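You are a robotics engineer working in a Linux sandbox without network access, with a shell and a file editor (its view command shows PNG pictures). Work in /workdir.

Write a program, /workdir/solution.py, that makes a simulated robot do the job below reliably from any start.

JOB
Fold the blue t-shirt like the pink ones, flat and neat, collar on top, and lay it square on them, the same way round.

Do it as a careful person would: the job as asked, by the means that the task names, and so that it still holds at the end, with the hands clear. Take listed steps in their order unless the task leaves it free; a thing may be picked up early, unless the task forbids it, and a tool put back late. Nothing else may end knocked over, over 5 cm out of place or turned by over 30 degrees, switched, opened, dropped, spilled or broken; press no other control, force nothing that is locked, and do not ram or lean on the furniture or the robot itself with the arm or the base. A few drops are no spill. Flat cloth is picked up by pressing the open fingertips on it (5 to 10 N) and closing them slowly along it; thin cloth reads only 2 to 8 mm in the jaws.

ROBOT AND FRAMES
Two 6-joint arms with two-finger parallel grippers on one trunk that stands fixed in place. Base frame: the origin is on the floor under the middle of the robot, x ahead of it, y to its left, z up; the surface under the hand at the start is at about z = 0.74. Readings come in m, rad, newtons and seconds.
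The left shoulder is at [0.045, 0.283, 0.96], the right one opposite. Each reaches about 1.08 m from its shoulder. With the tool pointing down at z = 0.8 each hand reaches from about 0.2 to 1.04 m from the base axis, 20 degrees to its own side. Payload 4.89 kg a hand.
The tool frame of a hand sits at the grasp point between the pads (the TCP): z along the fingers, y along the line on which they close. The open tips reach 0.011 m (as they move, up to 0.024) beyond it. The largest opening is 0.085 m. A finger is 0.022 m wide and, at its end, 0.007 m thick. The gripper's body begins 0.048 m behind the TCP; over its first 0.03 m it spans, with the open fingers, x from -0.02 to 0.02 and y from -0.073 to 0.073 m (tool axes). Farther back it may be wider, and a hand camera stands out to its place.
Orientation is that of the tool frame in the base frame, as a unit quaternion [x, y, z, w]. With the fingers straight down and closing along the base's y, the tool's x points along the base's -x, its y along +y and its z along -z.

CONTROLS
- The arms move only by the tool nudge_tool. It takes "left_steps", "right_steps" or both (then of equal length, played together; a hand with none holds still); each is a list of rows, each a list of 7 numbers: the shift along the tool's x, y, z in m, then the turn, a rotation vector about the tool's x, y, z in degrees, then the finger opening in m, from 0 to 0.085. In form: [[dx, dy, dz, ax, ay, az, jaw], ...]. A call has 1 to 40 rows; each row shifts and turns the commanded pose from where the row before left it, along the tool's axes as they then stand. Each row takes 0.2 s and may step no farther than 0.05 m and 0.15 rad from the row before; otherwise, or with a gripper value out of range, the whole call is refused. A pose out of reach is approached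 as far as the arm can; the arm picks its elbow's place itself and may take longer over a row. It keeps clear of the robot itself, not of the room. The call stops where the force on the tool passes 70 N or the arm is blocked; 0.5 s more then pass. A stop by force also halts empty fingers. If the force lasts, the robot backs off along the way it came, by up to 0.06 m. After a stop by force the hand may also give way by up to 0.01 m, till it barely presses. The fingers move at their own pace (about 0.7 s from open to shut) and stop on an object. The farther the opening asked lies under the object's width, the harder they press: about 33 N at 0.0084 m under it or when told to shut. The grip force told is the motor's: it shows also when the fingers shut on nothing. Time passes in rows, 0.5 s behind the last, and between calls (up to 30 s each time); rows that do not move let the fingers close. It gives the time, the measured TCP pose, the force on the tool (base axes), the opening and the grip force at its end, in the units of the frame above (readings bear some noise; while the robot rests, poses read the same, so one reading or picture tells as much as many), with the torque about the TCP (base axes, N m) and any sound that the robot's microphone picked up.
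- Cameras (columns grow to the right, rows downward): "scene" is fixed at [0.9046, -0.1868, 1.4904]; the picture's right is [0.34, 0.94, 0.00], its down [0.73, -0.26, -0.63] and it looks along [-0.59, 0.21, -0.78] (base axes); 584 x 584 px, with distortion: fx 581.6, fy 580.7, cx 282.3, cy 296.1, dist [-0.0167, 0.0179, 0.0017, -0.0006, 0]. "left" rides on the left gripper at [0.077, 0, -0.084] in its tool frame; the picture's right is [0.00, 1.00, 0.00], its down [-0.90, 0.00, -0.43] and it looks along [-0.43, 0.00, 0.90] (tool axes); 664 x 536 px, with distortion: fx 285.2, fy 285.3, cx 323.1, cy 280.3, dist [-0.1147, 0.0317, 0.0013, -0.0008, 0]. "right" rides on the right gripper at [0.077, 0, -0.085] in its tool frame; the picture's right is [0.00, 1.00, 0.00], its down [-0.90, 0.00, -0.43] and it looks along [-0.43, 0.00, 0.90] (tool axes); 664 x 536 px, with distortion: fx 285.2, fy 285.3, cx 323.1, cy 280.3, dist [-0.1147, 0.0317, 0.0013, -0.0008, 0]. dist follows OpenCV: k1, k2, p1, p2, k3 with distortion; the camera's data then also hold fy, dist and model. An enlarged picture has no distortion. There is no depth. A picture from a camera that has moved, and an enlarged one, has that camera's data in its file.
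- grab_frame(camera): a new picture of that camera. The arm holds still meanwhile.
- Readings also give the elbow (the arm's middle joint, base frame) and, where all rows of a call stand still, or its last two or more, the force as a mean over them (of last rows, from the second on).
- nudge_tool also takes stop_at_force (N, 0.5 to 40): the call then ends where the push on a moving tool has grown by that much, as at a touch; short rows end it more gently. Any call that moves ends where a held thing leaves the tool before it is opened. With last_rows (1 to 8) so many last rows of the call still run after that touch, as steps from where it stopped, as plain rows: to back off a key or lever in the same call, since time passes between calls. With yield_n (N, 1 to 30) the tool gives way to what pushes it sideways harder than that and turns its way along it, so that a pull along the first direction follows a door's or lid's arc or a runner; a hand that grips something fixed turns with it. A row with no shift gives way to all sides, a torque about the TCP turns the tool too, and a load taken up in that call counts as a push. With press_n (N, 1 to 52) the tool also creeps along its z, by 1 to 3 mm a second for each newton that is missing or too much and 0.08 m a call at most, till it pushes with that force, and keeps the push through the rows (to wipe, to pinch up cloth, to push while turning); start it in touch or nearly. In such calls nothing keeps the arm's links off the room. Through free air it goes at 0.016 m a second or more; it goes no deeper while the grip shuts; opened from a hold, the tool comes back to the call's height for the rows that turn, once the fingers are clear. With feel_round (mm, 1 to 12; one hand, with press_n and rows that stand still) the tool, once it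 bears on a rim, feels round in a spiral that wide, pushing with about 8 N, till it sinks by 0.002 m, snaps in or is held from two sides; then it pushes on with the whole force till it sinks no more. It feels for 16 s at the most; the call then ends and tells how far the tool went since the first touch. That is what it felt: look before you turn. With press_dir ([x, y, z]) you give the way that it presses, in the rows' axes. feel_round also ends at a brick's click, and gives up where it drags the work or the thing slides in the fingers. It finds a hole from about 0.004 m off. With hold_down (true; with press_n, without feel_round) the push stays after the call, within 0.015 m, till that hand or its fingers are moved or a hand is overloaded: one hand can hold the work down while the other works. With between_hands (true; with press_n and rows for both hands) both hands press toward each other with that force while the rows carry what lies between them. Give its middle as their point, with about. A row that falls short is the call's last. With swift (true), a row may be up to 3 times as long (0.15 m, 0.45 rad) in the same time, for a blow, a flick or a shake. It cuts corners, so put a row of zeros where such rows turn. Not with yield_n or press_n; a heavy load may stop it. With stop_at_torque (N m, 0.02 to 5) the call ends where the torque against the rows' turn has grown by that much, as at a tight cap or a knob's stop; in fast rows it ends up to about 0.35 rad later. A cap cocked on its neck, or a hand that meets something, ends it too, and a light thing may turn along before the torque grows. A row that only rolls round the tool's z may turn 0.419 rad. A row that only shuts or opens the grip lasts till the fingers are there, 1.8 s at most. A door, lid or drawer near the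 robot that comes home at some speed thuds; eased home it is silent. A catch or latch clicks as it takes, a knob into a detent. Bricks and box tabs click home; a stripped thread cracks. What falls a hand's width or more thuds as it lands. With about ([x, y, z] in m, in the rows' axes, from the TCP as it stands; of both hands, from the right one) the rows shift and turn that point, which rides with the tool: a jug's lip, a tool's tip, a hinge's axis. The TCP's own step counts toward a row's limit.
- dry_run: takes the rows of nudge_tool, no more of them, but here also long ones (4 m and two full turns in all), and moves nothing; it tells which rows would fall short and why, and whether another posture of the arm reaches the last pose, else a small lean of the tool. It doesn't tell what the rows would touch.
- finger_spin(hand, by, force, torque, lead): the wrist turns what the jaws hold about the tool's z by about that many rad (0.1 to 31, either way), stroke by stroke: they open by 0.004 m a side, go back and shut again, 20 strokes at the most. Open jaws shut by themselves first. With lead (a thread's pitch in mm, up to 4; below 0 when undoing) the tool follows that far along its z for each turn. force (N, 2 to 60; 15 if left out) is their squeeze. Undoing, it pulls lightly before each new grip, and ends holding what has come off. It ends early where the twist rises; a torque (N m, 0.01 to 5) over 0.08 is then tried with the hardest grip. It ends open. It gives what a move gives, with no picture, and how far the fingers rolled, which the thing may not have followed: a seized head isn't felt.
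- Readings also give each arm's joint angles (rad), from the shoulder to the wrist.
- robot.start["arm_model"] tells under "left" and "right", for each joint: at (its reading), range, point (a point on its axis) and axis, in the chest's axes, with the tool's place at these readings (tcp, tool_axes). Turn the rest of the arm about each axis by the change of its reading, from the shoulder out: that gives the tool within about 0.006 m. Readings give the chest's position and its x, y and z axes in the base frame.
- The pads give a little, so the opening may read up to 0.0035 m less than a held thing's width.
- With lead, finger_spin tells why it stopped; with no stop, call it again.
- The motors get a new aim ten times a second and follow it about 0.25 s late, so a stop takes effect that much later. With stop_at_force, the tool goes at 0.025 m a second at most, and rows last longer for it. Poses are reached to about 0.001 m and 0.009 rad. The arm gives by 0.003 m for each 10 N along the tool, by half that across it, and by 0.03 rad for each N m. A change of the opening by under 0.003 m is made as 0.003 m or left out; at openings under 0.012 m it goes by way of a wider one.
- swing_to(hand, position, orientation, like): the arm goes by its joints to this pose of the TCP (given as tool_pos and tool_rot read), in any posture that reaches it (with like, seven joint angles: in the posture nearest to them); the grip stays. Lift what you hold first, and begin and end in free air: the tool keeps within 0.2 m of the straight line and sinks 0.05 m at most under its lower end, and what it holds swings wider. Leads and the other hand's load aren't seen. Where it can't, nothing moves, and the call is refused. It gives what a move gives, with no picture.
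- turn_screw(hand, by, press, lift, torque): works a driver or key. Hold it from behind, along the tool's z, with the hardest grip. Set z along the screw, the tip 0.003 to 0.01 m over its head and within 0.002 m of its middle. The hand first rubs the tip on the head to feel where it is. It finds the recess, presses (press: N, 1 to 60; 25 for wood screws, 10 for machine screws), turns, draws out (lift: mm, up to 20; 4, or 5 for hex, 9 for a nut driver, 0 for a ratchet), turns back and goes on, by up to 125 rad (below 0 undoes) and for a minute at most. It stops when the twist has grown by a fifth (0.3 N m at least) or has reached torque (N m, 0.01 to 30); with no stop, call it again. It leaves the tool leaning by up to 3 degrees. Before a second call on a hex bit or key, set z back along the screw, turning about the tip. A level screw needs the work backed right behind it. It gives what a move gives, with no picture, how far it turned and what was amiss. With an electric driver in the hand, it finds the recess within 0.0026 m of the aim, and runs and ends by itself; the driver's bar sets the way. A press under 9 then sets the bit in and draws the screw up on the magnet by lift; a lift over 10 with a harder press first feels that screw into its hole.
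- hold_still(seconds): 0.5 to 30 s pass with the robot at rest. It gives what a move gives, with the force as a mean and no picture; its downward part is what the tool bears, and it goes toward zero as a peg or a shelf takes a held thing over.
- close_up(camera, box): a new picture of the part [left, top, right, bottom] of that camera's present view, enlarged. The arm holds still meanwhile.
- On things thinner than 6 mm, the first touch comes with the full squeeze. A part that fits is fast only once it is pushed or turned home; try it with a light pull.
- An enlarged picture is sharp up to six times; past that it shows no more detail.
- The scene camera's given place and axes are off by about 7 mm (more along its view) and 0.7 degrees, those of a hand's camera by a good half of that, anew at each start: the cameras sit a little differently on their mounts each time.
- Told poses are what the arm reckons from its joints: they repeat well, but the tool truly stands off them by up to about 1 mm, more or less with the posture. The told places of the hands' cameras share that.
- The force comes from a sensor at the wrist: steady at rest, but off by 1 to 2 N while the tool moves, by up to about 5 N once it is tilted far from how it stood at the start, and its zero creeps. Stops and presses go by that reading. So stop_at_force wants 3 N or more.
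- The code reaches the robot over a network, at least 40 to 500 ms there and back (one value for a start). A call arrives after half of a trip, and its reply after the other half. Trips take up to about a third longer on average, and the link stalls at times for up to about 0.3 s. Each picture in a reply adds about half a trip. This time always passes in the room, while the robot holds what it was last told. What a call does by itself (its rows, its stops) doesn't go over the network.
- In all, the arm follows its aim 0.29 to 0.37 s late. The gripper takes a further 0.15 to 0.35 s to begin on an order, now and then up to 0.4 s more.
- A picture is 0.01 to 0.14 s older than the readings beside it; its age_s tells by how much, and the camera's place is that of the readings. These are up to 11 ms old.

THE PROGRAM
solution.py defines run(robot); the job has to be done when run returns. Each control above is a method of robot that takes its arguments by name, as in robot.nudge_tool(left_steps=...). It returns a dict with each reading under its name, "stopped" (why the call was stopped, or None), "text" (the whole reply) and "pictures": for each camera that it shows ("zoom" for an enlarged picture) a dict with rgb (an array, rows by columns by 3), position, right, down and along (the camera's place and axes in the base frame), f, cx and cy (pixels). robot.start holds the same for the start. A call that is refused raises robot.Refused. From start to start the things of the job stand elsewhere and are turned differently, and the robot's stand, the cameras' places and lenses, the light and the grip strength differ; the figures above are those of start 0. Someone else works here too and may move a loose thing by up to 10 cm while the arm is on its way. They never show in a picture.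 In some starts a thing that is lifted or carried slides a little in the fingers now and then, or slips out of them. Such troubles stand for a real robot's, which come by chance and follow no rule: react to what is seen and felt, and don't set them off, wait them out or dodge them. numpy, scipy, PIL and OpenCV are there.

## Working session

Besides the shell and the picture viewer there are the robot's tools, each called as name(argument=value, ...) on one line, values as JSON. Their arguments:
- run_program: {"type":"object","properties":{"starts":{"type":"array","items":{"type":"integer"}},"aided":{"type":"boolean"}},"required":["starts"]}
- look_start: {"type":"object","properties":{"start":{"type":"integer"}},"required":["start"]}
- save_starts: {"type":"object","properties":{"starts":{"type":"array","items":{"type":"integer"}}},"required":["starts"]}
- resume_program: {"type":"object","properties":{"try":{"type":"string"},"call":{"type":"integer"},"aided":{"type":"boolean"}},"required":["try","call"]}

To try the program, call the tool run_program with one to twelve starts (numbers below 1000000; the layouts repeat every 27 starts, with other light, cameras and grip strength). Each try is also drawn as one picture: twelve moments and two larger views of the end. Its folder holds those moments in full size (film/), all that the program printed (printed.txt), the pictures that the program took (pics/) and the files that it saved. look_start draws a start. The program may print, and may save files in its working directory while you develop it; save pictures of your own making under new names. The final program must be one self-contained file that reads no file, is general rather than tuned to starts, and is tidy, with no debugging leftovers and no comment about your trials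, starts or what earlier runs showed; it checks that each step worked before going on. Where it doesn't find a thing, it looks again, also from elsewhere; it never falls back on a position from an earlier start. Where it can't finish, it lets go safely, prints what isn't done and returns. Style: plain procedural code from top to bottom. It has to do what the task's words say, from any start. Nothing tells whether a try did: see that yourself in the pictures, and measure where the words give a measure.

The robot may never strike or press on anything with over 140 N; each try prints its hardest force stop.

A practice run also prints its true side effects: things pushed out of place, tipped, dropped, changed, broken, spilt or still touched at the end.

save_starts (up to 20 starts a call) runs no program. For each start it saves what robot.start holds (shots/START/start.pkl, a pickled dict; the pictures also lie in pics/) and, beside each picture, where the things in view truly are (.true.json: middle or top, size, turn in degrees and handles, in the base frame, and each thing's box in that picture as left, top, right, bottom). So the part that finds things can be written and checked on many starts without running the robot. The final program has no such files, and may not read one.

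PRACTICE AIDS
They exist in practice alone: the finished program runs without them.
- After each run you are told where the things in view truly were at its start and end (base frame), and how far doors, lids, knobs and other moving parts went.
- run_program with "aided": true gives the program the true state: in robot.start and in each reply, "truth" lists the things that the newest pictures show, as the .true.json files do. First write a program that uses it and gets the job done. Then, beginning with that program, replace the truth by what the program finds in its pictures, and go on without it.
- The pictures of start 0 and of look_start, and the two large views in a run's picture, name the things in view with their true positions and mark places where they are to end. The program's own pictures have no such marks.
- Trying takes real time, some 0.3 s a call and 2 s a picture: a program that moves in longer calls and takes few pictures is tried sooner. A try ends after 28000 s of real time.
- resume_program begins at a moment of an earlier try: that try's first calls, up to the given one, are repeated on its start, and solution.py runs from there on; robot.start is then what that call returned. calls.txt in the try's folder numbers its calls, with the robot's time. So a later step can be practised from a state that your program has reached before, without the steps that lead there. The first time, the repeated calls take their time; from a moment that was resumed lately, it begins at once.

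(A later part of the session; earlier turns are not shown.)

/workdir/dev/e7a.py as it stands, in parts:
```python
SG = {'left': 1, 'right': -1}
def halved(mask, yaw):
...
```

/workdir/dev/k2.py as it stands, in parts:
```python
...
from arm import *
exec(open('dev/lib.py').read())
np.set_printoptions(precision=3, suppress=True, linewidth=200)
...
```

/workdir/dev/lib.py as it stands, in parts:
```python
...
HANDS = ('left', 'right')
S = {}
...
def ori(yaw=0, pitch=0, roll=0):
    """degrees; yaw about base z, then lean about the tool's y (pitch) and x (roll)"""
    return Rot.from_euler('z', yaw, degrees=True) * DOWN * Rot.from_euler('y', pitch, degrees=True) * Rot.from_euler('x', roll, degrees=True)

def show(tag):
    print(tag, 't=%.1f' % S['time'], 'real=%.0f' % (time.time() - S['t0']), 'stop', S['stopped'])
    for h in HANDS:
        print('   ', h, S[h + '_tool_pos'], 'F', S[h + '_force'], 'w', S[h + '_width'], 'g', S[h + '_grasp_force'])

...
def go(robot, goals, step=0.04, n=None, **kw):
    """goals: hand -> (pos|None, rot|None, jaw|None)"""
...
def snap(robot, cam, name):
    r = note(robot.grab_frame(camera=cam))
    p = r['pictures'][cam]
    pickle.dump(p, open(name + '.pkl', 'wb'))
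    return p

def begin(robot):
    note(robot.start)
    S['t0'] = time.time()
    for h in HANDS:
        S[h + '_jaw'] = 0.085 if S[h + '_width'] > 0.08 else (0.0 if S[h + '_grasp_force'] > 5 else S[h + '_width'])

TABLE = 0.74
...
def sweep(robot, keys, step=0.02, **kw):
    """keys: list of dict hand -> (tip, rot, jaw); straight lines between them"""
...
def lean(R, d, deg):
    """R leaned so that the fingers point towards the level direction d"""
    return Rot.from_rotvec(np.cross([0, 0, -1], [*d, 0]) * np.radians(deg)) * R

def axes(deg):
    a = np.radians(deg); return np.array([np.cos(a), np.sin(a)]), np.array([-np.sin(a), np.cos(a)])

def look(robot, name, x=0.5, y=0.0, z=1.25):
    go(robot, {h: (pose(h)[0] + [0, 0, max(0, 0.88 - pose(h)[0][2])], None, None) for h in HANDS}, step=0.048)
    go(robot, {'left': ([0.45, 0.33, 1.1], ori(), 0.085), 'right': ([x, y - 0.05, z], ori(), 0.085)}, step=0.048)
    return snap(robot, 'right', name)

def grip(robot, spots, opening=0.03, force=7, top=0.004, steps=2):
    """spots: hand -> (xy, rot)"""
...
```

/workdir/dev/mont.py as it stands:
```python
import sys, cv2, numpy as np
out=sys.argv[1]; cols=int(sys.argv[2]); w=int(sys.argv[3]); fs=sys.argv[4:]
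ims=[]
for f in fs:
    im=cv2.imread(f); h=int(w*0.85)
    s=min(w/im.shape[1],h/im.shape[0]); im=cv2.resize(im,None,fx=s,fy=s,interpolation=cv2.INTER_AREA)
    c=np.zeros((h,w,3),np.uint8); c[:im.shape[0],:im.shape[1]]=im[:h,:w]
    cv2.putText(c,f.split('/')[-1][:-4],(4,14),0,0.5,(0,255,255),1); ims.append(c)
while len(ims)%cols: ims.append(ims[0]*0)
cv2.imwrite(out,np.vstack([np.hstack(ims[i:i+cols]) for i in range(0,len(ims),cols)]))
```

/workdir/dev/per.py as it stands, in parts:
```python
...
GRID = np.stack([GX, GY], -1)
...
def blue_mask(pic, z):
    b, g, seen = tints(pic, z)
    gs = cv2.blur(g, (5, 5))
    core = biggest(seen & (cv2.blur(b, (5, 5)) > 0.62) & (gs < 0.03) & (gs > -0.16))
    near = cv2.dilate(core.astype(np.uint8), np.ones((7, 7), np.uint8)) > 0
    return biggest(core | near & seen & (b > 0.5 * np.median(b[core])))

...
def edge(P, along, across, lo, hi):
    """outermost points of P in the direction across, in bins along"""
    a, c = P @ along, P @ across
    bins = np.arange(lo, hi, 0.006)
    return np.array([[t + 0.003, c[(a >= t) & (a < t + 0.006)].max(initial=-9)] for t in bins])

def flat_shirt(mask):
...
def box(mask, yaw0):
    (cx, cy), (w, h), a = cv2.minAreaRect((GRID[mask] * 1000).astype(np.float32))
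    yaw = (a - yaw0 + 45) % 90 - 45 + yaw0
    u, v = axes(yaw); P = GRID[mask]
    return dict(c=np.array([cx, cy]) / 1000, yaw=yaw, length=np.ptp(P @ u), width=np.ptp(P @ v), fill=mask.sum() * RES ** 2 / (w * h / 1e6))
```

run_program(starts=[4], aided=true)

```text
start 4: the program ran to its end; ended at 61 s after 38 calls; force stops 0; side effects: none; picture: runs/011_start4/film.png
truly, at the start (base frame, m): blue t-shirt middle [0.6, -0.007, 0.742], its own corners (two of the hem, then the upper outer ends) [[0.347, 0.125, 0.742], [0.394, -0.204, 0.742], [0.749, -0.24, 0.743], [0.678, 0.259, 0.743]], the middle of its top edge [0.801, 0.022, 0.742], 100% lying open; folded pink t-shirt middle [0.504, -0.403, 0.771], turned -95.0 degrees; floral cloth middle [0.844, 0.425, 0.766], its own corners [[0.887, 0.381, 0.74], [0.797, 0.287, 0.758], [0.712, 0.505, 0.74], [0.859, 0.607, 0.74]], 29% lying open; folded pink t-shirt middle [0.514, -0.405, 0.75], turned -97.0 degrees
truly, at the end (base frame, m): blue t-shirt middle [0.484, -0.394, 0.795], its own corners (two of the hem, then the upper outer ends) [[0.579, -0.366, 0.783], [0.558, -0.434, 0.783], [0.499, -0.388, 0.782], [0.5, -0.409, 0.801]], the middle of its top edge [0.599, -0.399, 0.783], 30% lying open; folded pink t-shirt middle [0.504, -0.403, 0.771], turned -95.0 degrees; folded pink t-shirt middle [0.514, -0.405, 0.75], turned -97.0 degrees
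6812, -0.25842097]]), 'sym': np.float64(0.9970403899721448), 'area': 0.16082}
pressed t=12.2 real=20 stop None
    left [0.5661, 0.1255, 0.765] F [-0.4, 0.3, 6.6] w 0.0356 g 0.5
    right [0.6032, -0.1478, 0.7652] F [-1.6, -0.4, 7.8] w 0.0352 g 0.1
shut t=14.9 real=42 stop None
    left [0.5663, 0.1256, 0.7663] F [0.7, -1.7, 6.5] w 0.0036 g 33.3
    right [0.6035, -0.1476, 0.7664] F [-1.1, -0.8, 9.1] w 0.0036 g 30.2
top t=17.9 real=87 stop None
    left [0.6401, 0.1335, 0.9918] F [-0.5, -0.8, 0.1] w 0.0036 g 33.6
    right [0.6774, -0.1353, 0.9916] F [3.5, 0.9, -0.8] w 0.0036 g 30.2
down t=22.2 real=157 stop None
    left [0.4175, 0.1037, 0.7704] F [0.4, -0.7, 1.0] w 0.0036 g 33.8
    right [0.4539, -0.1654, 0.7708] F [2.5, 1.1, -1.0] w 0.0036 g 29.8
{'o': array([ 0.43694447, -0.02848656]), 'yaw': np.float64(7.067682974013008), 'half': np.float64(0.16682229043610086), 'length': np.float64(0.2345920133859129)}
{'c': array([ 0.50044269, -0.39813116]), 'yaw': -5.194427490234375, 'length': np.float64(0.21927757790499763), 'width': np.float64(0.19175471149332773), 'fill': np.float64(0.9343717282051924)}
pressed t=36.0 real=209 stop None
    left [0.4443, 0.0729, 0.768] F [-0.7, 0.1, 5.8] w 0.0356 g 0.5
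    right [0.6156, 0.094, 0.7679] F [-0.2, 0.1, 8.8] w 0.0356 g 0.6
shut t=38.2 real=226 stop None
    left [0.445, 0.0724, 0.7693] F [2.1, -0.1, 7.3] w 0.006 g 20.6
    right [0.6158, 0.094, 0.7693] F [-1.4, -1.5, 7.2] w 0.0056 g 23.6
top t=43.1 real=283 stop None
    left [0.4193, -0.2075, 1.1564] F [0.6, 0.9, 0.9] w 0.0044 g 33.6
    right [0.5944, -0.2288, 1.1656] F [-1.5, -0.6, -1.3] w 0.0052 g 21.9
over t=45.2 real=300 stop None
    left [0.4103, -0.2967, 1.1446] F [0.7, 1.2, 0.7] w 0.0044 g 33.9
    right [0.5853, -0.3195, 1.1539] F [-1.7, -0.5, -1.6] w 0.0052 g 21.7
right t=48.5 real=323 stop None
    left [0.3939, -0.4512, 0.9858] F [0.8, 1.4, 1.2] w 0.0044 g 34.5
    right [0.5719, -0.4742, 0.9943] F [-2.3, -0.2, -0.7] w 0.0052 g 20.9
down t=53.1 real=386 stop None
    left [0.413, -0.2805, 0.823] F [0.3, 0.9, 0.9] w 0.0044 g 33.9
    right [0.5847, -0.3004, 0.825] F [-1.1, -1.0, -0.9] w 0.0052 g 22.1
{'c': array([ 0.49592261, -0.39894446]), 'yaw': -4.6858978271484375, 'length': np.float64(0.22338199796527775), 'width': np.float64(0.21645440391045584), 'fill': np.float64(0.908090309621772)}
end t=61.1 real=423 stop None
    left [0.4486, 0.1, 1.0508] F [0.3, -0.3, 0.0] w 0.0852 g 0.0
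    right [0.5206, -0.3188, 1.0995] F [0.1, 0.3, -0.2] w 0.0852 g 0.1
```

View /workdir/runs/011_start4/film.png

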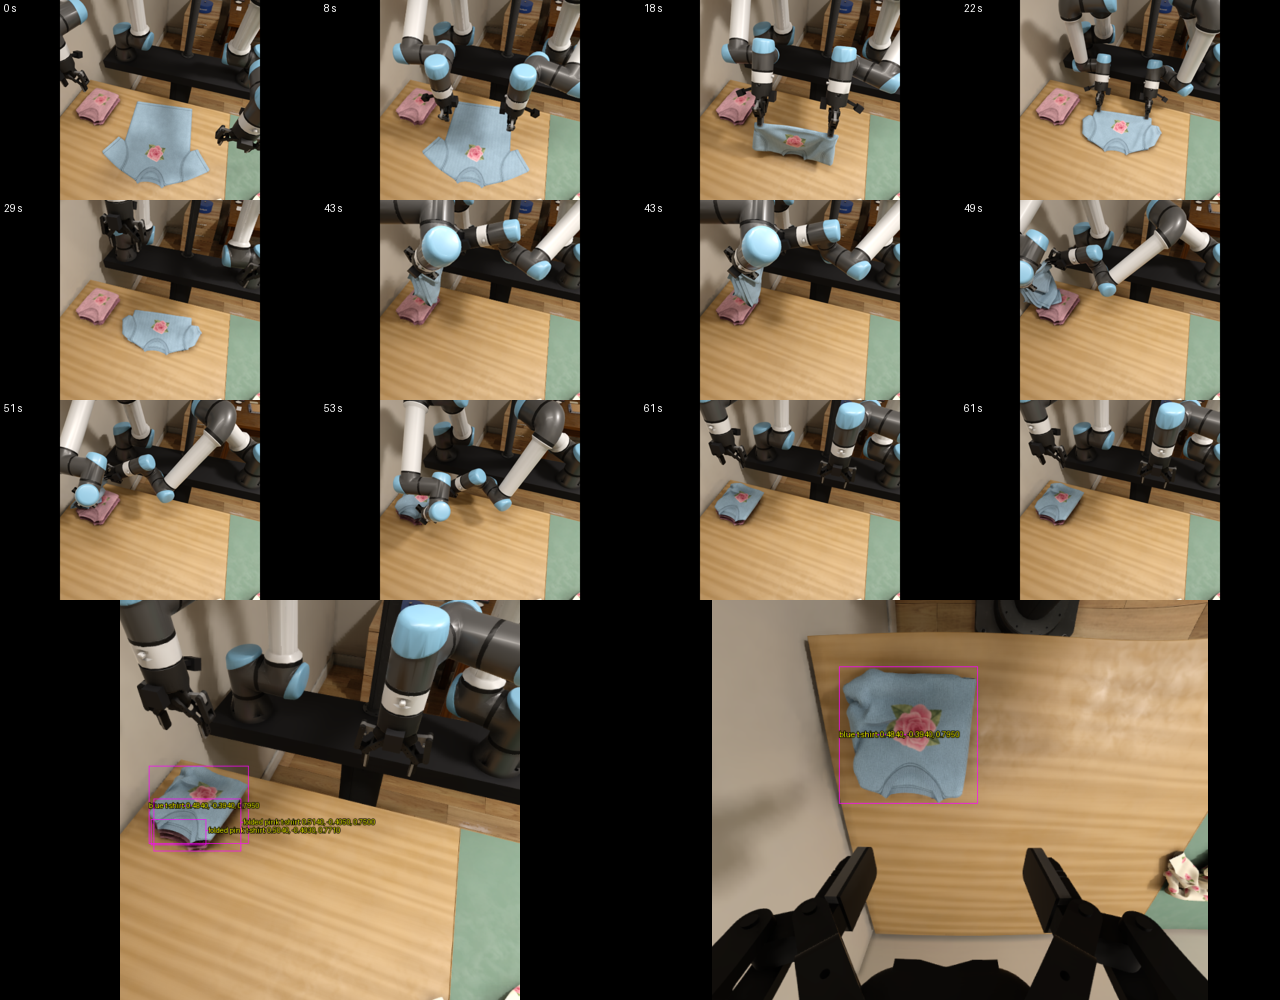

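```bash
cd /workdir; cat runs/011_start4/calls.txt | tr '\n' ';'; ls runs/011_start4/pics; python3 dev/mont.py dev/m2.png 4 500 runs/011_start4/pics/0{1,2,3}*.png;  python3 dev/vis.py 0.75 0.3 0.9 -0.55 0.3 0.0012 1 runs/011_start4/a1.pkl; cp dev/m.png dev/m3.png; python3 dev/vis.py 0.8 0.33 0.68 -0.57 -0.22 0.0005 1 runs/011_start4/a2.pkl
```

```text
1 1.6 s nudge_tool;2 4.4 s nudge_tool;3 4.5 s grab_frame;4 8.2 s nudge_tool;5 9.7 s nudge_tool;6 10.8 s nudge_tool;7 12.2 s nudge_tool;8 14.9 s nudge_tool;9 17.9 s nudge_tool;10 18.0 s grab_frame;11 22.2 s nudge_tool;12 22.3 s grab_frame;13 24.7 s nudge_tool;14 25.6 s nudge_tool;15 29.0 s nudge_tool;16 29.1 s grab_frame;17 31.9 s nudge_tool;18 33.5 s nudge_tool;19 34.6 s nudge_tool;20 36.0 s nudge_tool;21 38.2 s nudge_tool;22 43.1 s nudge_tool;23 43.2 s grab_frame;24 45.2 s nudge_tool;25 45.3 s grab_frame;26 48.5 s nudge_tool;27 48.6 s grab_frame;28 48.8 s grab_frame;29 50.8 s nudge_tool;30 50.9 s grab_frame;31 53.1 s nudge_tool;32 53.2 s grab_frame;33 53.4 s grab_frame;34 56.4 s nudge_tool;35 58.7 s nudge_tool;36 61.1 s nudge_tool;37 61.2 s grab_frame;38 61.4 s grab_frame;000_left.json
000_left.png
000_right.json
000_right.png
000_scene.json
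000_scene.png
003_right.json
003_right.png
012_scene.json
012_scene.png
014_scene.json
014_scene.png
019_right.json
019_right.png
028_scene.json
028_scene.png
030_scene.json
030_scene.png
032_scene.json
032_scene.png
033_right.json
033_right.png
035_scene.json
035_scene.png
037_scene.json
037_scene.png
038_left.json
038_left.png
043_right.json
043_right.png
044_scene.json
044_scene.png
```

View /workdir/dev/m2.png

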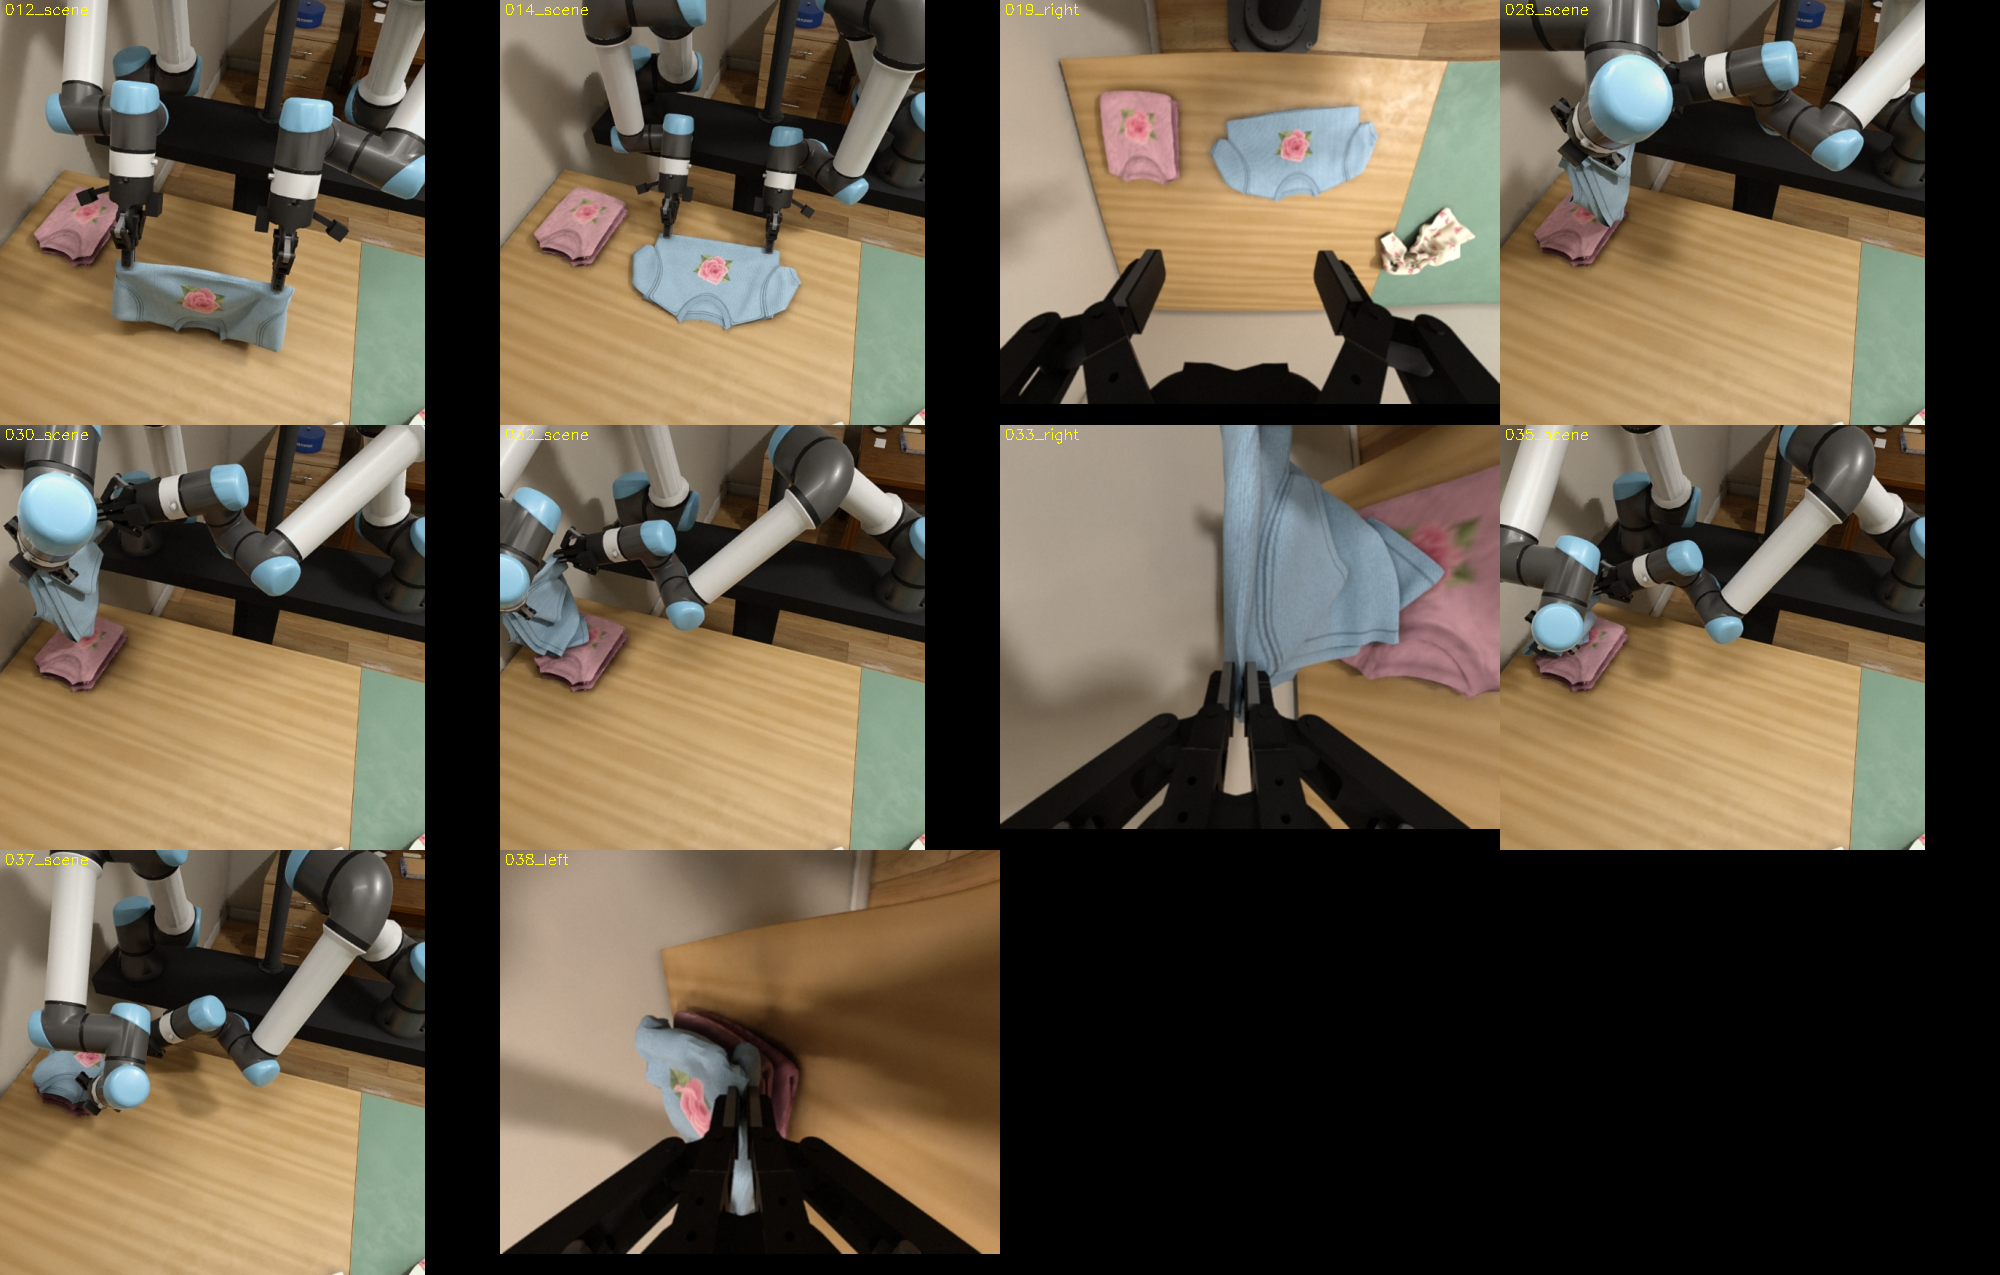

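View /workdir/dev/m.png

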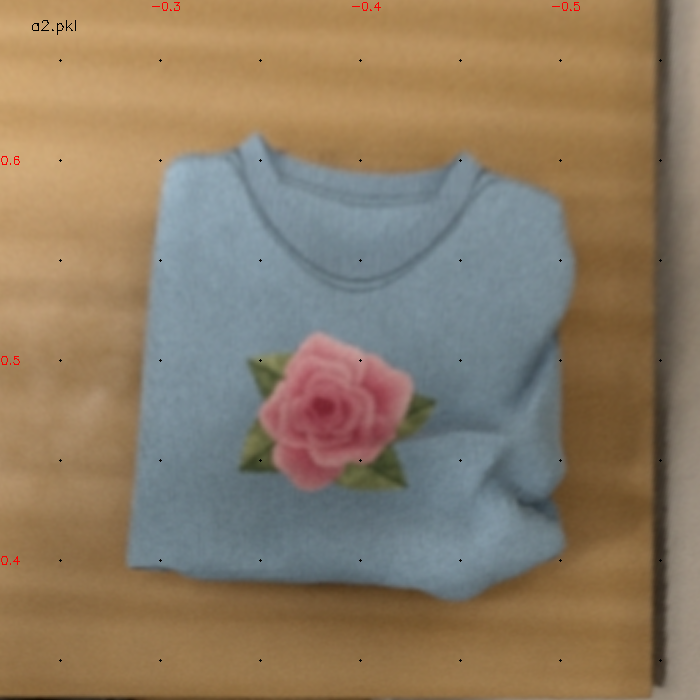

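View /workdir/dev/m3.png

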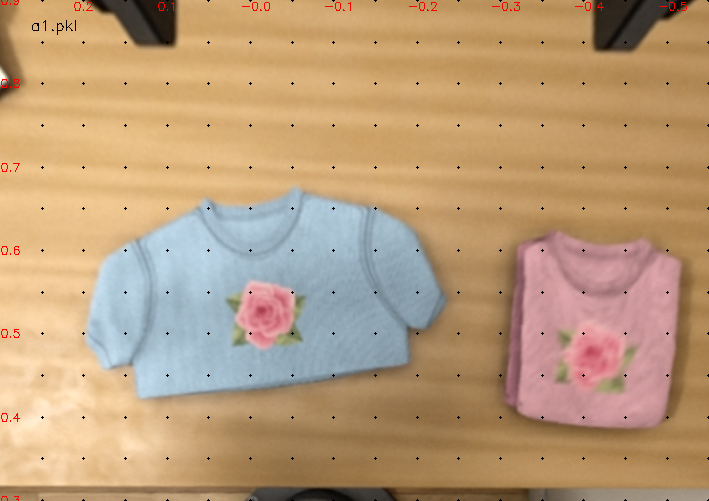

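```bash
cd /workdir
python3 - <<'E'
s=open('dev/lib.py').read()
s=s.replace("""    p = r['pictures'][cam]
""","""    p = r['pictures'][cam]
    if 'frame' in S:
        for t in r.get('truth') or []:
            if t['name'].startswith('blue'):
                o, yaw, z = S['frame']; u, v = axes(yaw)
                P = np.array(t['own_corners'] + [t['neck']]) - [*o, z]
                print('  T', name, ' '.join('%s(%d,%d,%d)' % (n, 1e3 * p[:2] @ u, 1e3 * p[:2] @ v, 1e3 * p[2]) for n, p in zip(('hL', 'hR', 'sR', 'sL', 'neck'), P)), 'top %d' % (1e3 * (t['top_z'] - z)))
""")
s=s.replace("""    print(tag, 't=%.1f' % S['time'], 'real=%.0f' % (time.time() - S['t0']), 'stop', S['stopped'])
    for h in HANDS:
        print('   ', h, S[h + '_tool_pos'], 'F', S[h + '_force'], 'w', S[h + '_width'], 'g', S[h + '_grasp_force'])""",
"""    print(tag, 't=%.0f/%.0f' % (S['time'], time.time() - S['t0']), S['stopped'] or '', 'w', *(S[h + '_width'] for h in HANDS))""")
open('dev/lib.py','w').write(s)
E
cat > dev/e8a.py <<'E'
def step1b(robot):
    hem = np.array([0.3713, -0.0399]); yaw = 7.7; u, v = axes(yaw)
    F = 0.215; H = 0.138
    R = {h: ori(yaw - 90 * s) for h, s in SG.items()}
    def key(uu, z, l, jaw=0, half=H):
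        return {h: ([*(hem + u * uu + v * s * half), TABLE + z], lean(R[h], u, l), jaw) for h, s in SG.items()}
    S['frame'] = (hem + u * (F - 0.145), yaw, TABLE)
    sweep(robot, [key(F + 0.01, 0.025, 0), key(F + 0.13, 0.25, 35)], step=0.025)
    snap(robot, 'scene', 'top')
    sweep(robot, [key(F + 0.10, 0.205, 35), key(F + 0.03, 0.15, 35)], step=0.022)
    snap(robot, 'scene', 'mid')
    sweep(robot, [key(F - 0.10, 0.025, 40)], step=0.022)
    snap(robot, 'scene', 'low')
    sweep(robot, [key(F - 0.145, 0.01, 40)], step=0.022)
    snap(robot, 'scene', 'down')
    sweep(robot, [key(F - 0.145, 0.013, 40, 0.022), key(F - 0.18, 0.05, 40, 0.022), key(F - 0.17, 0.12, 25, 0.022)])
    return yaw

U = {'left': 0.016, 'right': 0.187}; SP = {'left': 5, 'right': -14}; S2 = {'left': 10, 'right': -20}; T = 0.782
def key2(o, yaw, vv, z, ll, lr, jaw=0, sp=SP, dz=0, du=0):
    u, v = axes(yaw)
    return {h: ([*(o + u * (U[h] - du * SG[h]) + v * vv), z + dz * SG[h]], lean(lean(ori(yaw), u, sp[h]), -v, l), jaw) for h, l in (('left', ll), ('right', lr))}

def pick2(robot, yaw=7):
    pic = look(robot, 'a1', 0.52, -0.1, 1.22)
    f = halved(blue_mask(pic, 0.748), yaw); print(f)
    V = 0.097
    o, yaw = f['o'], f['yaw']
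    k = key2(o, yaw, V, 0.9, 0, 0, 0.035)
    sweep(robot, [k], step=0.045)
    grip(robot, {h: (k[h][0][:2], k[h][1]) for h in k}, opening=0.035, top=0.008)
    sweep(robot, [key2(o, yaw, V - 0.01, TABLE + 0.03, 0, 0), key2(o, yaw, V - 0.16, TABLE + 0.2, 35, 10), key2(PO, PYAW, 0.16, T + 0.36, 45, 40, 0, S2)], step=0.028)
    show('top')

PYAW = -5.0; PO = np.array([0.504, -0.403]) - axes(PYAW)[0] * 0.116
def finish(robot, vv=0.09, z=0.025):
    K = lambda *a, **k: key2(PO, PYAW, *a, **k)
    sweep(robot, [K(vv, T + z, 50, 40, 0.026)] * 2 + [K(vv + 0.045, T + z + 0.035, 50, 40, 0.026), K(0.2, T + 0.15, 50, 30, 0.026)])
    go(robot, {'left': ([0.45, 0.1, 1.05], ori(), 0.085)}, step=0.048)
    go(robot, {'right': ([0.53, -0.33, 1.05], ori(), 0.085)}, step=0.048)
    pic = snap(robot, 'right', 'a2')
    print(box(blue_mask(pic, 0.8), PYAW))
    go(robot, {'right': ([0.36, -0.35, 0.87], lean(ori(), [1, 0], 62), 0.085)}, step=0.048)
    snap(robot, 'right', 'a3')
    show('end')
E
cat > dev/e8.py <<'E'
def run(robot):
    begin(robot)
    pick2(robot, step1b(robot))
    S['frame'] = (PO, PYAW, T)
    K = lambda *a, **k: key2(PO, PYAW, *a, **k)
    sweep(robot, [K(0.09, T + 0.345, 45, 42, 0, S2)], step=0.018)
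    snap(robot, 'left', 'over')
    sweep(robot, [K(0.0, T + 0.255, 45, 42, 0, S2)], step=0.02)
    snap(robot, 'left', 'half')
    sweep(robot, [K(-0.075, T + 0.185, 45, 42, 0, S2)], step=0.02)
    snap(robot, 'left', 'right')
    sweep(robot, [K(-0.04, T + 0.15, 45, 42, 0, S2), K(-0.01, T + 0.12, 45, 40, 0, S2)], step=0.02)
    snap(robot, 'left', 'back')
    sweep(robot, [K(0.04, T + 0.06, 45, 40, 0, S2)], step=0.02)
    snap(robot, 'left', 'low')
    sweep(robot, [K(0.085, T + 0.022, 50, 40)], step=0.02)
    snap(robot, 'left', 'down')
    finish(robot, 0.085, 0.022)
E
cat dev/lib.py dev/per.py dev/e7a.py dev/e8a.py dev/e8.py > solution.py; python3 dev/mock.py runs/011_start4/a1.pkl | grep  '!!\|mock\|Err'
```

```text
  !! call 23 err 0.647 ('right', 7) between 0.313 ('body', 'body') own -0.029 ('right', 'w3', 'upper') wall -0.142 ('right', 'body') elbow 2.06 dq 2.63
mock time 47.599999999999994 23
```

```bash
cd /workdir; python3 - <<'E'
s=open('dev/e8a.py').read()
s=s.replace("""    go(robot, {'right': ([0.36, -0.35, 0.87], lean(ori(), [1, 0], 62), 0.085)}, step=0.048)
    snap(robot, 'right', 'a3')
""","""    go(robot, {'left': ([0.35, -0.28, 0.87], lean(ori(-45), axes(-45)[0], 35), 0.085), 'right': ([0.65, -0.35, 1.15], None, None)}, step=0.048)
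    snap(robot, 'left', 'a3')
""")
open('dev/e8a.py','w').write(s)
E
cat dev/lib.py dev/per.py dev/e7a.py dev/e8a.py dev/e8.py > solution.py; python3 dev/mock.py runs/011_start4/a1.pkl | grep  '!!\|mock\|Err'
```

```text
mock time 47.99999999999999 23
```

resume_program(try="runs/011_start4", call=8, aided=true)

```text
start 4: the program ran to its end; ended at 68 s after 36 calls; force stops 0; side effects: none; picture: runs/012_start4/film.png
truly, at the start (base frame, m): blue t-shirt middle [0.6, -0.007, 0.742], its own corners (two of the hem, then the upper outer ends) [[0.347, 0.125, 0.742], [0.394, -0.204, 0.742], [0.749, -0.24, 0.743], [0.678, 0.259, 0.743]], the middle of its top edge [0.801, 0.022, 0.742], 100% lying open; folded pink t-shirt middle [0.504, -0.403, 0.771], turned -95.0 degrees; floral cloth middle [0.844, 0.425, 0.766], its own corners [[0.887, 0.381, 0.74], [0.797, 0.287, 0.758], [0.712, 0.505, 0.74], [0.859, 0.607, 0.74]], 29% lying open; folded pink t-shirt middle [0.514, -0.405, 0.75], turned -97.0 degrees
truly, at the end (base frame, m): blue t-shirt middle [0.484, -0.394, 0.799], its own corners (two of the hem, then the upper outer ends) [[0.581, -0.383, 0.783], [0.558, -0.377, 0.783], [0.507, -0.355, 0.783], [0.509, -0.436, 0.804]], the middle of its top edge [0.599, -0.41, 0.783], 27% lying open; folded pink t-shirt middle [0.504, -0.403, 0.771], turned -95.0 degrees; folded pink t-shirt middle [0.514, -0.405, 0.75], turned -97.0 degrees
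  T top hL(242,162,44) hR(254,-150,39) sR(248,-186,104) sL(252,176,97) neck(281,1,40) top 257
  T mid hL(219,158,2) hR(226,-152,1) sR(156,-181,7) sL(153,173,2) neck(260,5,2) top 161
  T low hL(215,166,6) hR(223,-152,2) sR(139,-182,1) sL(139,173,1) neck(249,3,2) top 33
  T down hL(179,169,2) hR(188,-158,4) sR(96,-181,1) sL(95,175,1) neck(207,3,4) top 30
  T a1 hL(179,168,2) hR(188,-158,4) sR(96,-181,1) sL(95,175,1) neck(207,3,4) top 30
{'o': array([ 0.42935263, -0.0294585 ]), 'yaw': np.float64(7.715136782043261), 'half': np.float64(0.1679206530745305), 'length': np.float64(0.23372942520758178)}
pressed t=39/213  w 0.0356 0.0356
shut t=42/240  w 0.006 0.0044
top t=46/308  w 0.004 0.0044
  T over hL(195,105,284) hR(168,136,102) sR(119,49,26) sL(125,117,205) neck(216,81,268) top 357
  T half hL(194,13,194) hR(166,52,16) sR(114,48,1) sL(125,27,117) neck(214,-5,180) top 268
  T right hL(194,-64,123) hR(167,30,3) sR(114,48,1) sL(125,-51,43) neck(215,-80,108) top 196
  T back hL(192,-16,55) hR(168,26,5) sR(114,48,1) sL(122,-43,19) neck(215,-46,50) top 133
  T low hL(191,5,9) hR(167,27,2) sR(114,48,1) sL(123,-42,19) neck(214,-31,25) top 77
  T down hL(191,27,1) hR(167,30,1) sR(114,48,0) sL(123,-31,22) neck(214,5,13) top 55
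  T a2 hL(190,26,1) hR(167,30,1) sR(114,48,1) sL(123,-32,22) neck(211,1,1) top 54
{'c': array([ 0.48972427, -0.39401218]), 'yaw': -5.599342346191406, 'length': np.float64(0.23713759112256777), 'width': np.float64(0.18070227721999327), 'fill': np.float64(0.8971489640573136)}
  T a3 hL(190,26,1) hR(167,30,1) sR(114,48,1) sL(123,-32,22) neck(211,1,1) top 54
end t=68/540  w 0.0848 0.0852
```

```bash
cd /workdir; ls runs/012_start4/pics | grep png | tr '\n' ' '; cat runs/012_start4/calls.txt | tr '\n' ';' | sed 's/nudge_tool/n/g;s/grab_frame/G/g'; python3 dev/mont.py dev/m2.png 4 500 $(ls runs/012_start4/pics/*_left.png | tail -7) $(ls runs/012_start4/pics/*_right.png | tail -1)
```

```text
013_scene.png 015_scene.png 017_scene.png 019_scene.png 024_right.png 034_left.png 036_left.png 039_left.png 041_left.png 043_left.png 046_left.png 051_right.png 053_left.png 1 1.6 s n;2 4.4 s n;3 4.5 s G;4 8.2 s n;5 9.7 s n;6 10.8 s n;7 12.2 s n;8 14.9 s n;9 18.2 s n;10 18.4 s G;11 20.8 s n;12 20.9 s G;13 23.5 s n;14 23.6 s G;15 25.0 s n;16 25.1 s G;17 27.5 s n;18 28.5 s n;19 31.9 s n;20 32.0 s G;21 34.8 s n;22 36.5 s n;23 37.6 s n;24 39.0 s n;25 41.7 s n;26 46.4 s n;27 48.0 s n;28 48.1 s G;29 50.3 s n;30 50.4 s G;31 52.5 s n;32 52.6 s G;33 54.6 s n;34 54.8 s G;35 56.4 s n;36 56.5 s G;37 58.0 s n;38 58.1 s G;39 61.3 s n;40 63.5 s n;41 65.2 s n;42 65.3 s G;43 68.2 s n;44 68.3 s G;
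```

View /workdir/dev/m2.png

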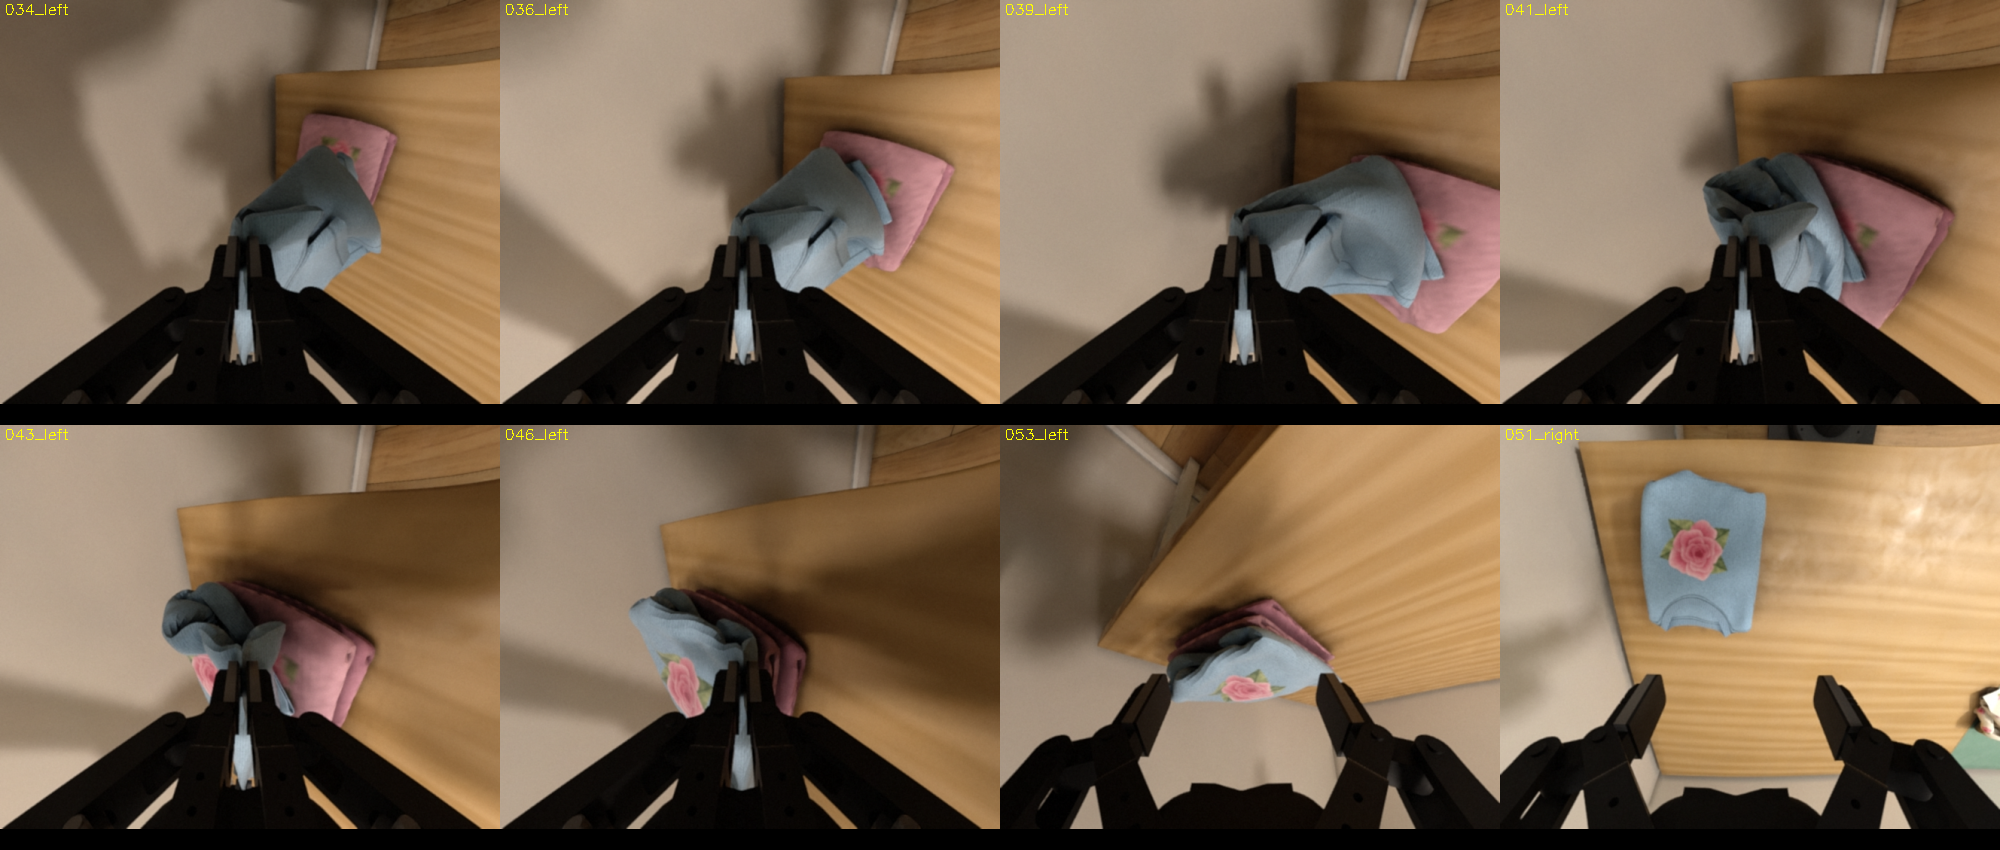

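```bash
cd /workdir
cat > dev/e9.py <<'E'
def views(robot, name, c, z=0.75):
    pic = look(robot, name, c[0] + 0.02, c[1] + 0.05, 1.05)
    print(box(blue_mask(pic, z), 0))
    go(robot, {'left': ([c[0] - 0.14, c[1] + 0.17, 0.82], lean(ori(-50), axes(-50)[0], 35), 0.085), 'right': ([0.6, -0.3, 1.15], None, None)}, step=0.048)
    snap(robot, 'left', name + 'side')

def side_tuck(robot, o, yaw, s, Us, Vs, L, far, spread=(0, 0), top=0.004):
    u, v = axes(yaw); near = 'left' if far == 'right' else 'right'
    hs = {near: 0, far: 1}
    def key(dv, z, l, jaw=0, du=0.002):
        return {h: ([*(o + u * (Us[i] + du * (1 - 2 * i)) + v * s * (Vs[i] + dv)), TABLE + z], lean(lean(ori(yaw), u, spread[i]), -s * v, l), jaw) for h, i in hs.items()}
    k = key(0, 0.17, 0, 0.035, 0)
    sweep(robot, [k], step=0.045)
    grip(robot, {h: (k[h][0][:2], k[h][1]) for h in k}, opening=0.035, top=top)
    sweep(robot, [key(-0.015, 0.03, 0), key(-0.135, L, 30)], step=0.025)
    snap(robot, 'scene', 'top')
    sweep(robot, [key(-0.135, L - 0.03, 30), key(-0.07, 0.065, 35), key(-0.018, 0.014, 35)], step=0.022)
    sweep(robot, [key(-0.018, 0.015, 35, 0.024), key(0.025, 0.05, 35, 0.024), key(0.03, 0.14, 15, 0.024)])

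def strip(mask, yaw):
    P = GRID[mask]
    for _ in range(2):
        u, v = axes(yaw); u0 = np.percentile(P @ u, 0.3); u1 = (P @ u).max()
        L, R = (np.polyfit(*edge(P, u, s * v, u0 + 0.02, u1 - 0.05).T, 1) for s in (1, -1))
        yaw += np.degrees(L[0] - R[0]) / 2
    u, v = axes(yaw)
    L, R = (np.median(edge(P, u, s * v, u0 + 0.02, u1 - 0.05)[:, 1]) for s in (1, -1)); mid = (L - R) / 2
    u0 = -np.median(edge(P, v, -u, mid - 0.06, mid + 0.06)[:, 1])
    return dict(o=u0 * u + mid * v, yaw=yaw, half=(L + R) / 2, length=(P @ u).max() - u0)

def cross_tuck(robot, o, yaw, F, up, back, H=0.07, top=0.008):
    u, v = axes(yaw)
    R = {h: lean(ori(yaw - 90 * s), -v * s, 5) for h, s in SG.items()}
    def key(du, z, l, jaw=0, half=H):
        return {h: ([*(o + u * (F + du) + v * s * half), TABLE + z], lean(R[h], u, l), jaw) for h, s in SG.items()}
    sweep(robot, [key(0, 0.17, 0, 0.035, H + 0.03)], step=0.045)
    grip(robot, {h: (o + u * F + v * s * H, R[h]) for h, s in SG.items()}, opening=0.035, top=top)
    sweep(robot, [key(*k) for k in up], step=0.022)
    snap(robot, 'scene', 'top')
    sweep(robot, [key(*k) for k in back], step=0.022)
    du = back[-1][0]
    sweep(robot, [key(du, 0.016, 35, 0.024), key(du - 0.04, 0.05, 35, 0.024), key(du - 0.04, 0.14, 15, 0.024, H + 0.03)])

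def typeA(robot):
    f = flat_shirt(blue_mask(look(robot, 'a0'), 0.744))
    hem, yaw = f['hem'], f['yaw']; u, v = axes(yaw); S['frame'] = (hem, yaw, TABLE)
    side_tuck(robot, hem, yaw, 1, (0.02, 0.405), (0.093, 0.099), 0.165, 'left')
    P = GRID[blue_mask(look(robot, 'a1'), 0.745), :]
    u0 = np.percentile(P @ u, 0.3)
    k = np.polyfit(*edge(P, u, -v, u0 + 0.03, u0 + 0.2).T, 1); yaw -= np.degrees(k[0]); u, v = axes(yaw); u0 = np.percentile(P @ u, 0.3)
    mid = 0.1665 - np.median(edge(P, u, -v, u0 + 0.03, u0 + 0.2)[:, 1]); u0 = -np.median(edge(P, v, -u, mid - 0.1, mid + 0.05)[:, 1])
    print('moved', u0 * u + mid * v - hem, yaw)
    hem = u0 * u + mid * v
    side_tuck(robot, hem, yaw, -1, (0.02, 0.405), (0.093, 0.099), 0.165, 'right')
    f = strip(blue_mask(look(robot, 'a2'), 0.747), yaw); print(f)
    cross_tuck(robot, f['o'], f['yaw'], 0.09, [(0.01, 0.025, 0), (0.09, 0.10, 30)], [(0.08, 0.075, 35), (0.015, 0.014, 35)], H=0.066)
    g = strip(blue_mask(look(robot, 'a3'), 0.75), yaw); print(g)
    F = g['length'] - 0.235
    cross_tuck(robot, g['o'], g['yaw'], F, [(-0.01, 0.03, 0), (-F + 0.01, F - 0.015, 25)], [(-F - 0.04, F - 0.055, 35), (-2 * F + 0.025, 0.016, 35)])
    views(robot, 'a4', g['o'])

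def typeB(robot):
    o, yaw = np.array([0.4294, -0.0295]), 7.7; S['frame'] = (o, yaw, TABLE)
    side_tuck(robot, o, yaw, -1, (0.018, 0.187), (0.099, 0.099), 0.16, 'right', (5, -14), 0.008)
    P = GRID[blue_mask(look(robot, 'b1', 0.52, 0, 1.15), 0.75), :]; u, v = axes(yaw)
    mid = (P @ v).mean(); E = edge(P, v, -u, mid - 0.06, mid + 0.1); yaw += np.degrees(np.polyfit(*E.T, 1)[0]); u, v = axes(yaw)
    u0 = -np.median(edge(P, v, -u, mid - 0.06, mid + 0.1)[:, 1]); mid = np.median(edge(P, u, v, u0 + 0.008, u0 + 0.026)[:, 1]) - 0.167
    print('moved', u0 * u + mid * v - o, yaw); o = u0 * u + mid * v
    side_tuck(robot, o, yaw, 1, (0.018, 0.187), (0.099, 0.099), 0.16, 'right', (5, -14), 0.008)
    views(robot, 'b2', o + u * 0.11)

def run(robot):
    begin(robot)
    (typeA if S['time'] < 1 else typeB)(robot)
    show('end')
E
cat dev/lib.py dev/per.py dev/e7a.py dev/e9.py > solution.py; python3 dev/mock.py runs/011_start4/a0.pkl runs/005_start4/o1.pkl runs/005_start4/o-1.pkl runs/005_start4/o-1.pkl | grep -v 'pressed\|shut'; sed "s/S\['time'\] < 1/0/" -i solution.py; python3 dev/mock.py runs/012_start4/a1.pkl| grep -v 'pressed\|shut'; cat dev/lib.py dev/per.py dev/e7a.py dev/e9.py > solution.py
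```

```text
moved [0.00301223 0.01774139] 6.925478296848279
  !! call 13 err 0.000 ('left', 0) between 0.032 ('w3', 'elbow') own 0.082 ('left', 'w3', 'fore') wall 0.175 ('right', 'fore') elbow 0.94 dq 0.12
{'o': array([ 0.37439736, -0.03552215]), 'yaw': np.float64(7.243181378345665), 'half': np.float64(0.10021758121077608), 'length': np.float64(0.4410110684630627)}
{'o': array([ 0.37530677, -0.03592182]), 'yaw': np.float64(7.2383902985388655), 'half': np.float64(0.0995818576541935), 'length': np.float64(0.4381792532899379)}
  !! call 40 err 0.005 ('right', 4) between 0.080 ('w3', 'w3') own 0.049 ('right', 'w3', 'upper') wall -0.041 ('right', 'elbow') elbow 2.41 dq 0.29
  !! call 41 err 0.000 ('right', 0) between 0.140 ('w3', 'w3') own 0.079 ('left', 'w3', 'fore') wall -0.041 ('right', 'elbow') elbow 2.41 dq 0.00
  !! call 42 err 0.000 ('left', 6) between 0.148 ('w3', 'w3') own 0.080 ('left', 'w3', 'fore') wall -0.023 ('right', 'elbow') elbow 1.78 dq 0.12
{'c': array([ 0.59047797, -0.00852847]), 'yaw': 7.305759906768799, 'length': np.float64(0.44243008842428067), 'width': np.float64(0.20147914234170394), 'fill': np.float64(0.9618532077071326)}
  !! call 43 err 0.092 ('left', 8) between 0.252 ('body', 'body') own 0.042 ('left', 'w3', 'upper') wall 0.103 ('right', 'w1') elbow 1.44 dq 0.77
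end t=82/1  w 0.085 0.085
mock time 82.40000000000002 43
moved [-3.86726199e-04  5.53754079e-06] 7.30855040282364
  !! call 18 err 0.000 ('right', 5) between 0.064 ('w3', 'cam') own 0.071 ('left', 'w3', 'fore') wall 0.220 ('right', 'upper') elbow 0.10 dq 0.24
{'c': array([ 0.54334192, -0.00914944]), 'yaw': 7.352379322052002, 'length': np.float64(0.23335573422317768), 'width': np.float64(0.42467288388874763), 'fill': np.float64(0.8193352493349062)}
  !! call 21 err 0.000 ('left', 6) between 0.265 ('body', 'body') own 0.068 ('left', 'w3', 'fore') wall 0.103 ('right', 'w1') elbow 1.44 dq 0.34
end t=39/1  w 0.085 0.085
mock time 38.800000000000004 21
```

```bash
cd /workdir; python3 - <<'E'
s=open('dev/e9.py').read()
s=s.replace("side_tuck(robot, o, yaw, 1, (0.018, 0.187), (0.099, 0.099), 0.16, 'right'","side_tuck(robot, o, yaw, 1, (0.018, 0.187), (0.099, 0.099), 0.16, 'left'")
s=s.replace("[(-F - 0.04, F - 0.055, 35), (-2 * F + 0.025, 0.016, 35)]","[(-F - 0.04, F - 0.055, 25), (-2 * F + 0.025, 0.016, 25)]")
s=s.replace("key(du, 0.016, 35, 0.024), key(du - 0.04, 0.05, 35, 0.024), key(du - 0.04, 0.14, 15, 0.024, H + 0.03)","key(du, 0.016, back[-1][2], 0.024), key(du - 0.025, 0.05, 20, 0.024), key(du, 0.14, 5, 0.024, H + 0.03)")
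s=s.replace("[c[0] - 0.14, c[1] + 0.17, 0.82], lean(ori(-50), axes(-50)[0], 35)","[c[0] - 0.05, c[1] + 0.2, 0.82], lean(ori(-75), axes(-75)[0], 35)")
open('dev/e9.py','w').write(s)
E
cat dev/lib.py dev/per.py dev/e7a.py dev/e9.py | sed "s/F = g\['length'\] - 0.235/F = 0.115; g['o'] = g['o'] + [0.09, 0]/" > solution.py; python3 dev/mock.py runs/011_start4/a0.pkl runs/005_start4/o1.pkl runs/005_start4/o-1.pkl runs/005_start4/o-1.pkl | grep '!!'; sed "s/S\['time'\] < 1/0/" -i solution.py; python3 dev/mock.py runs/012_start4/a1.pkl| grep '!!'; cat dev/lib.py dev/per.py dev/e7a.py dev/e9.py > solution.py
```

```text
  !! call 13 err 0.000 ('left', 0) between 0.032 ('w3', 'elbow') own 0.082 ('left', 'w3', 'fore') wall 0.175 ('right', 'fore') elbow 0.94 dq 0.12
```

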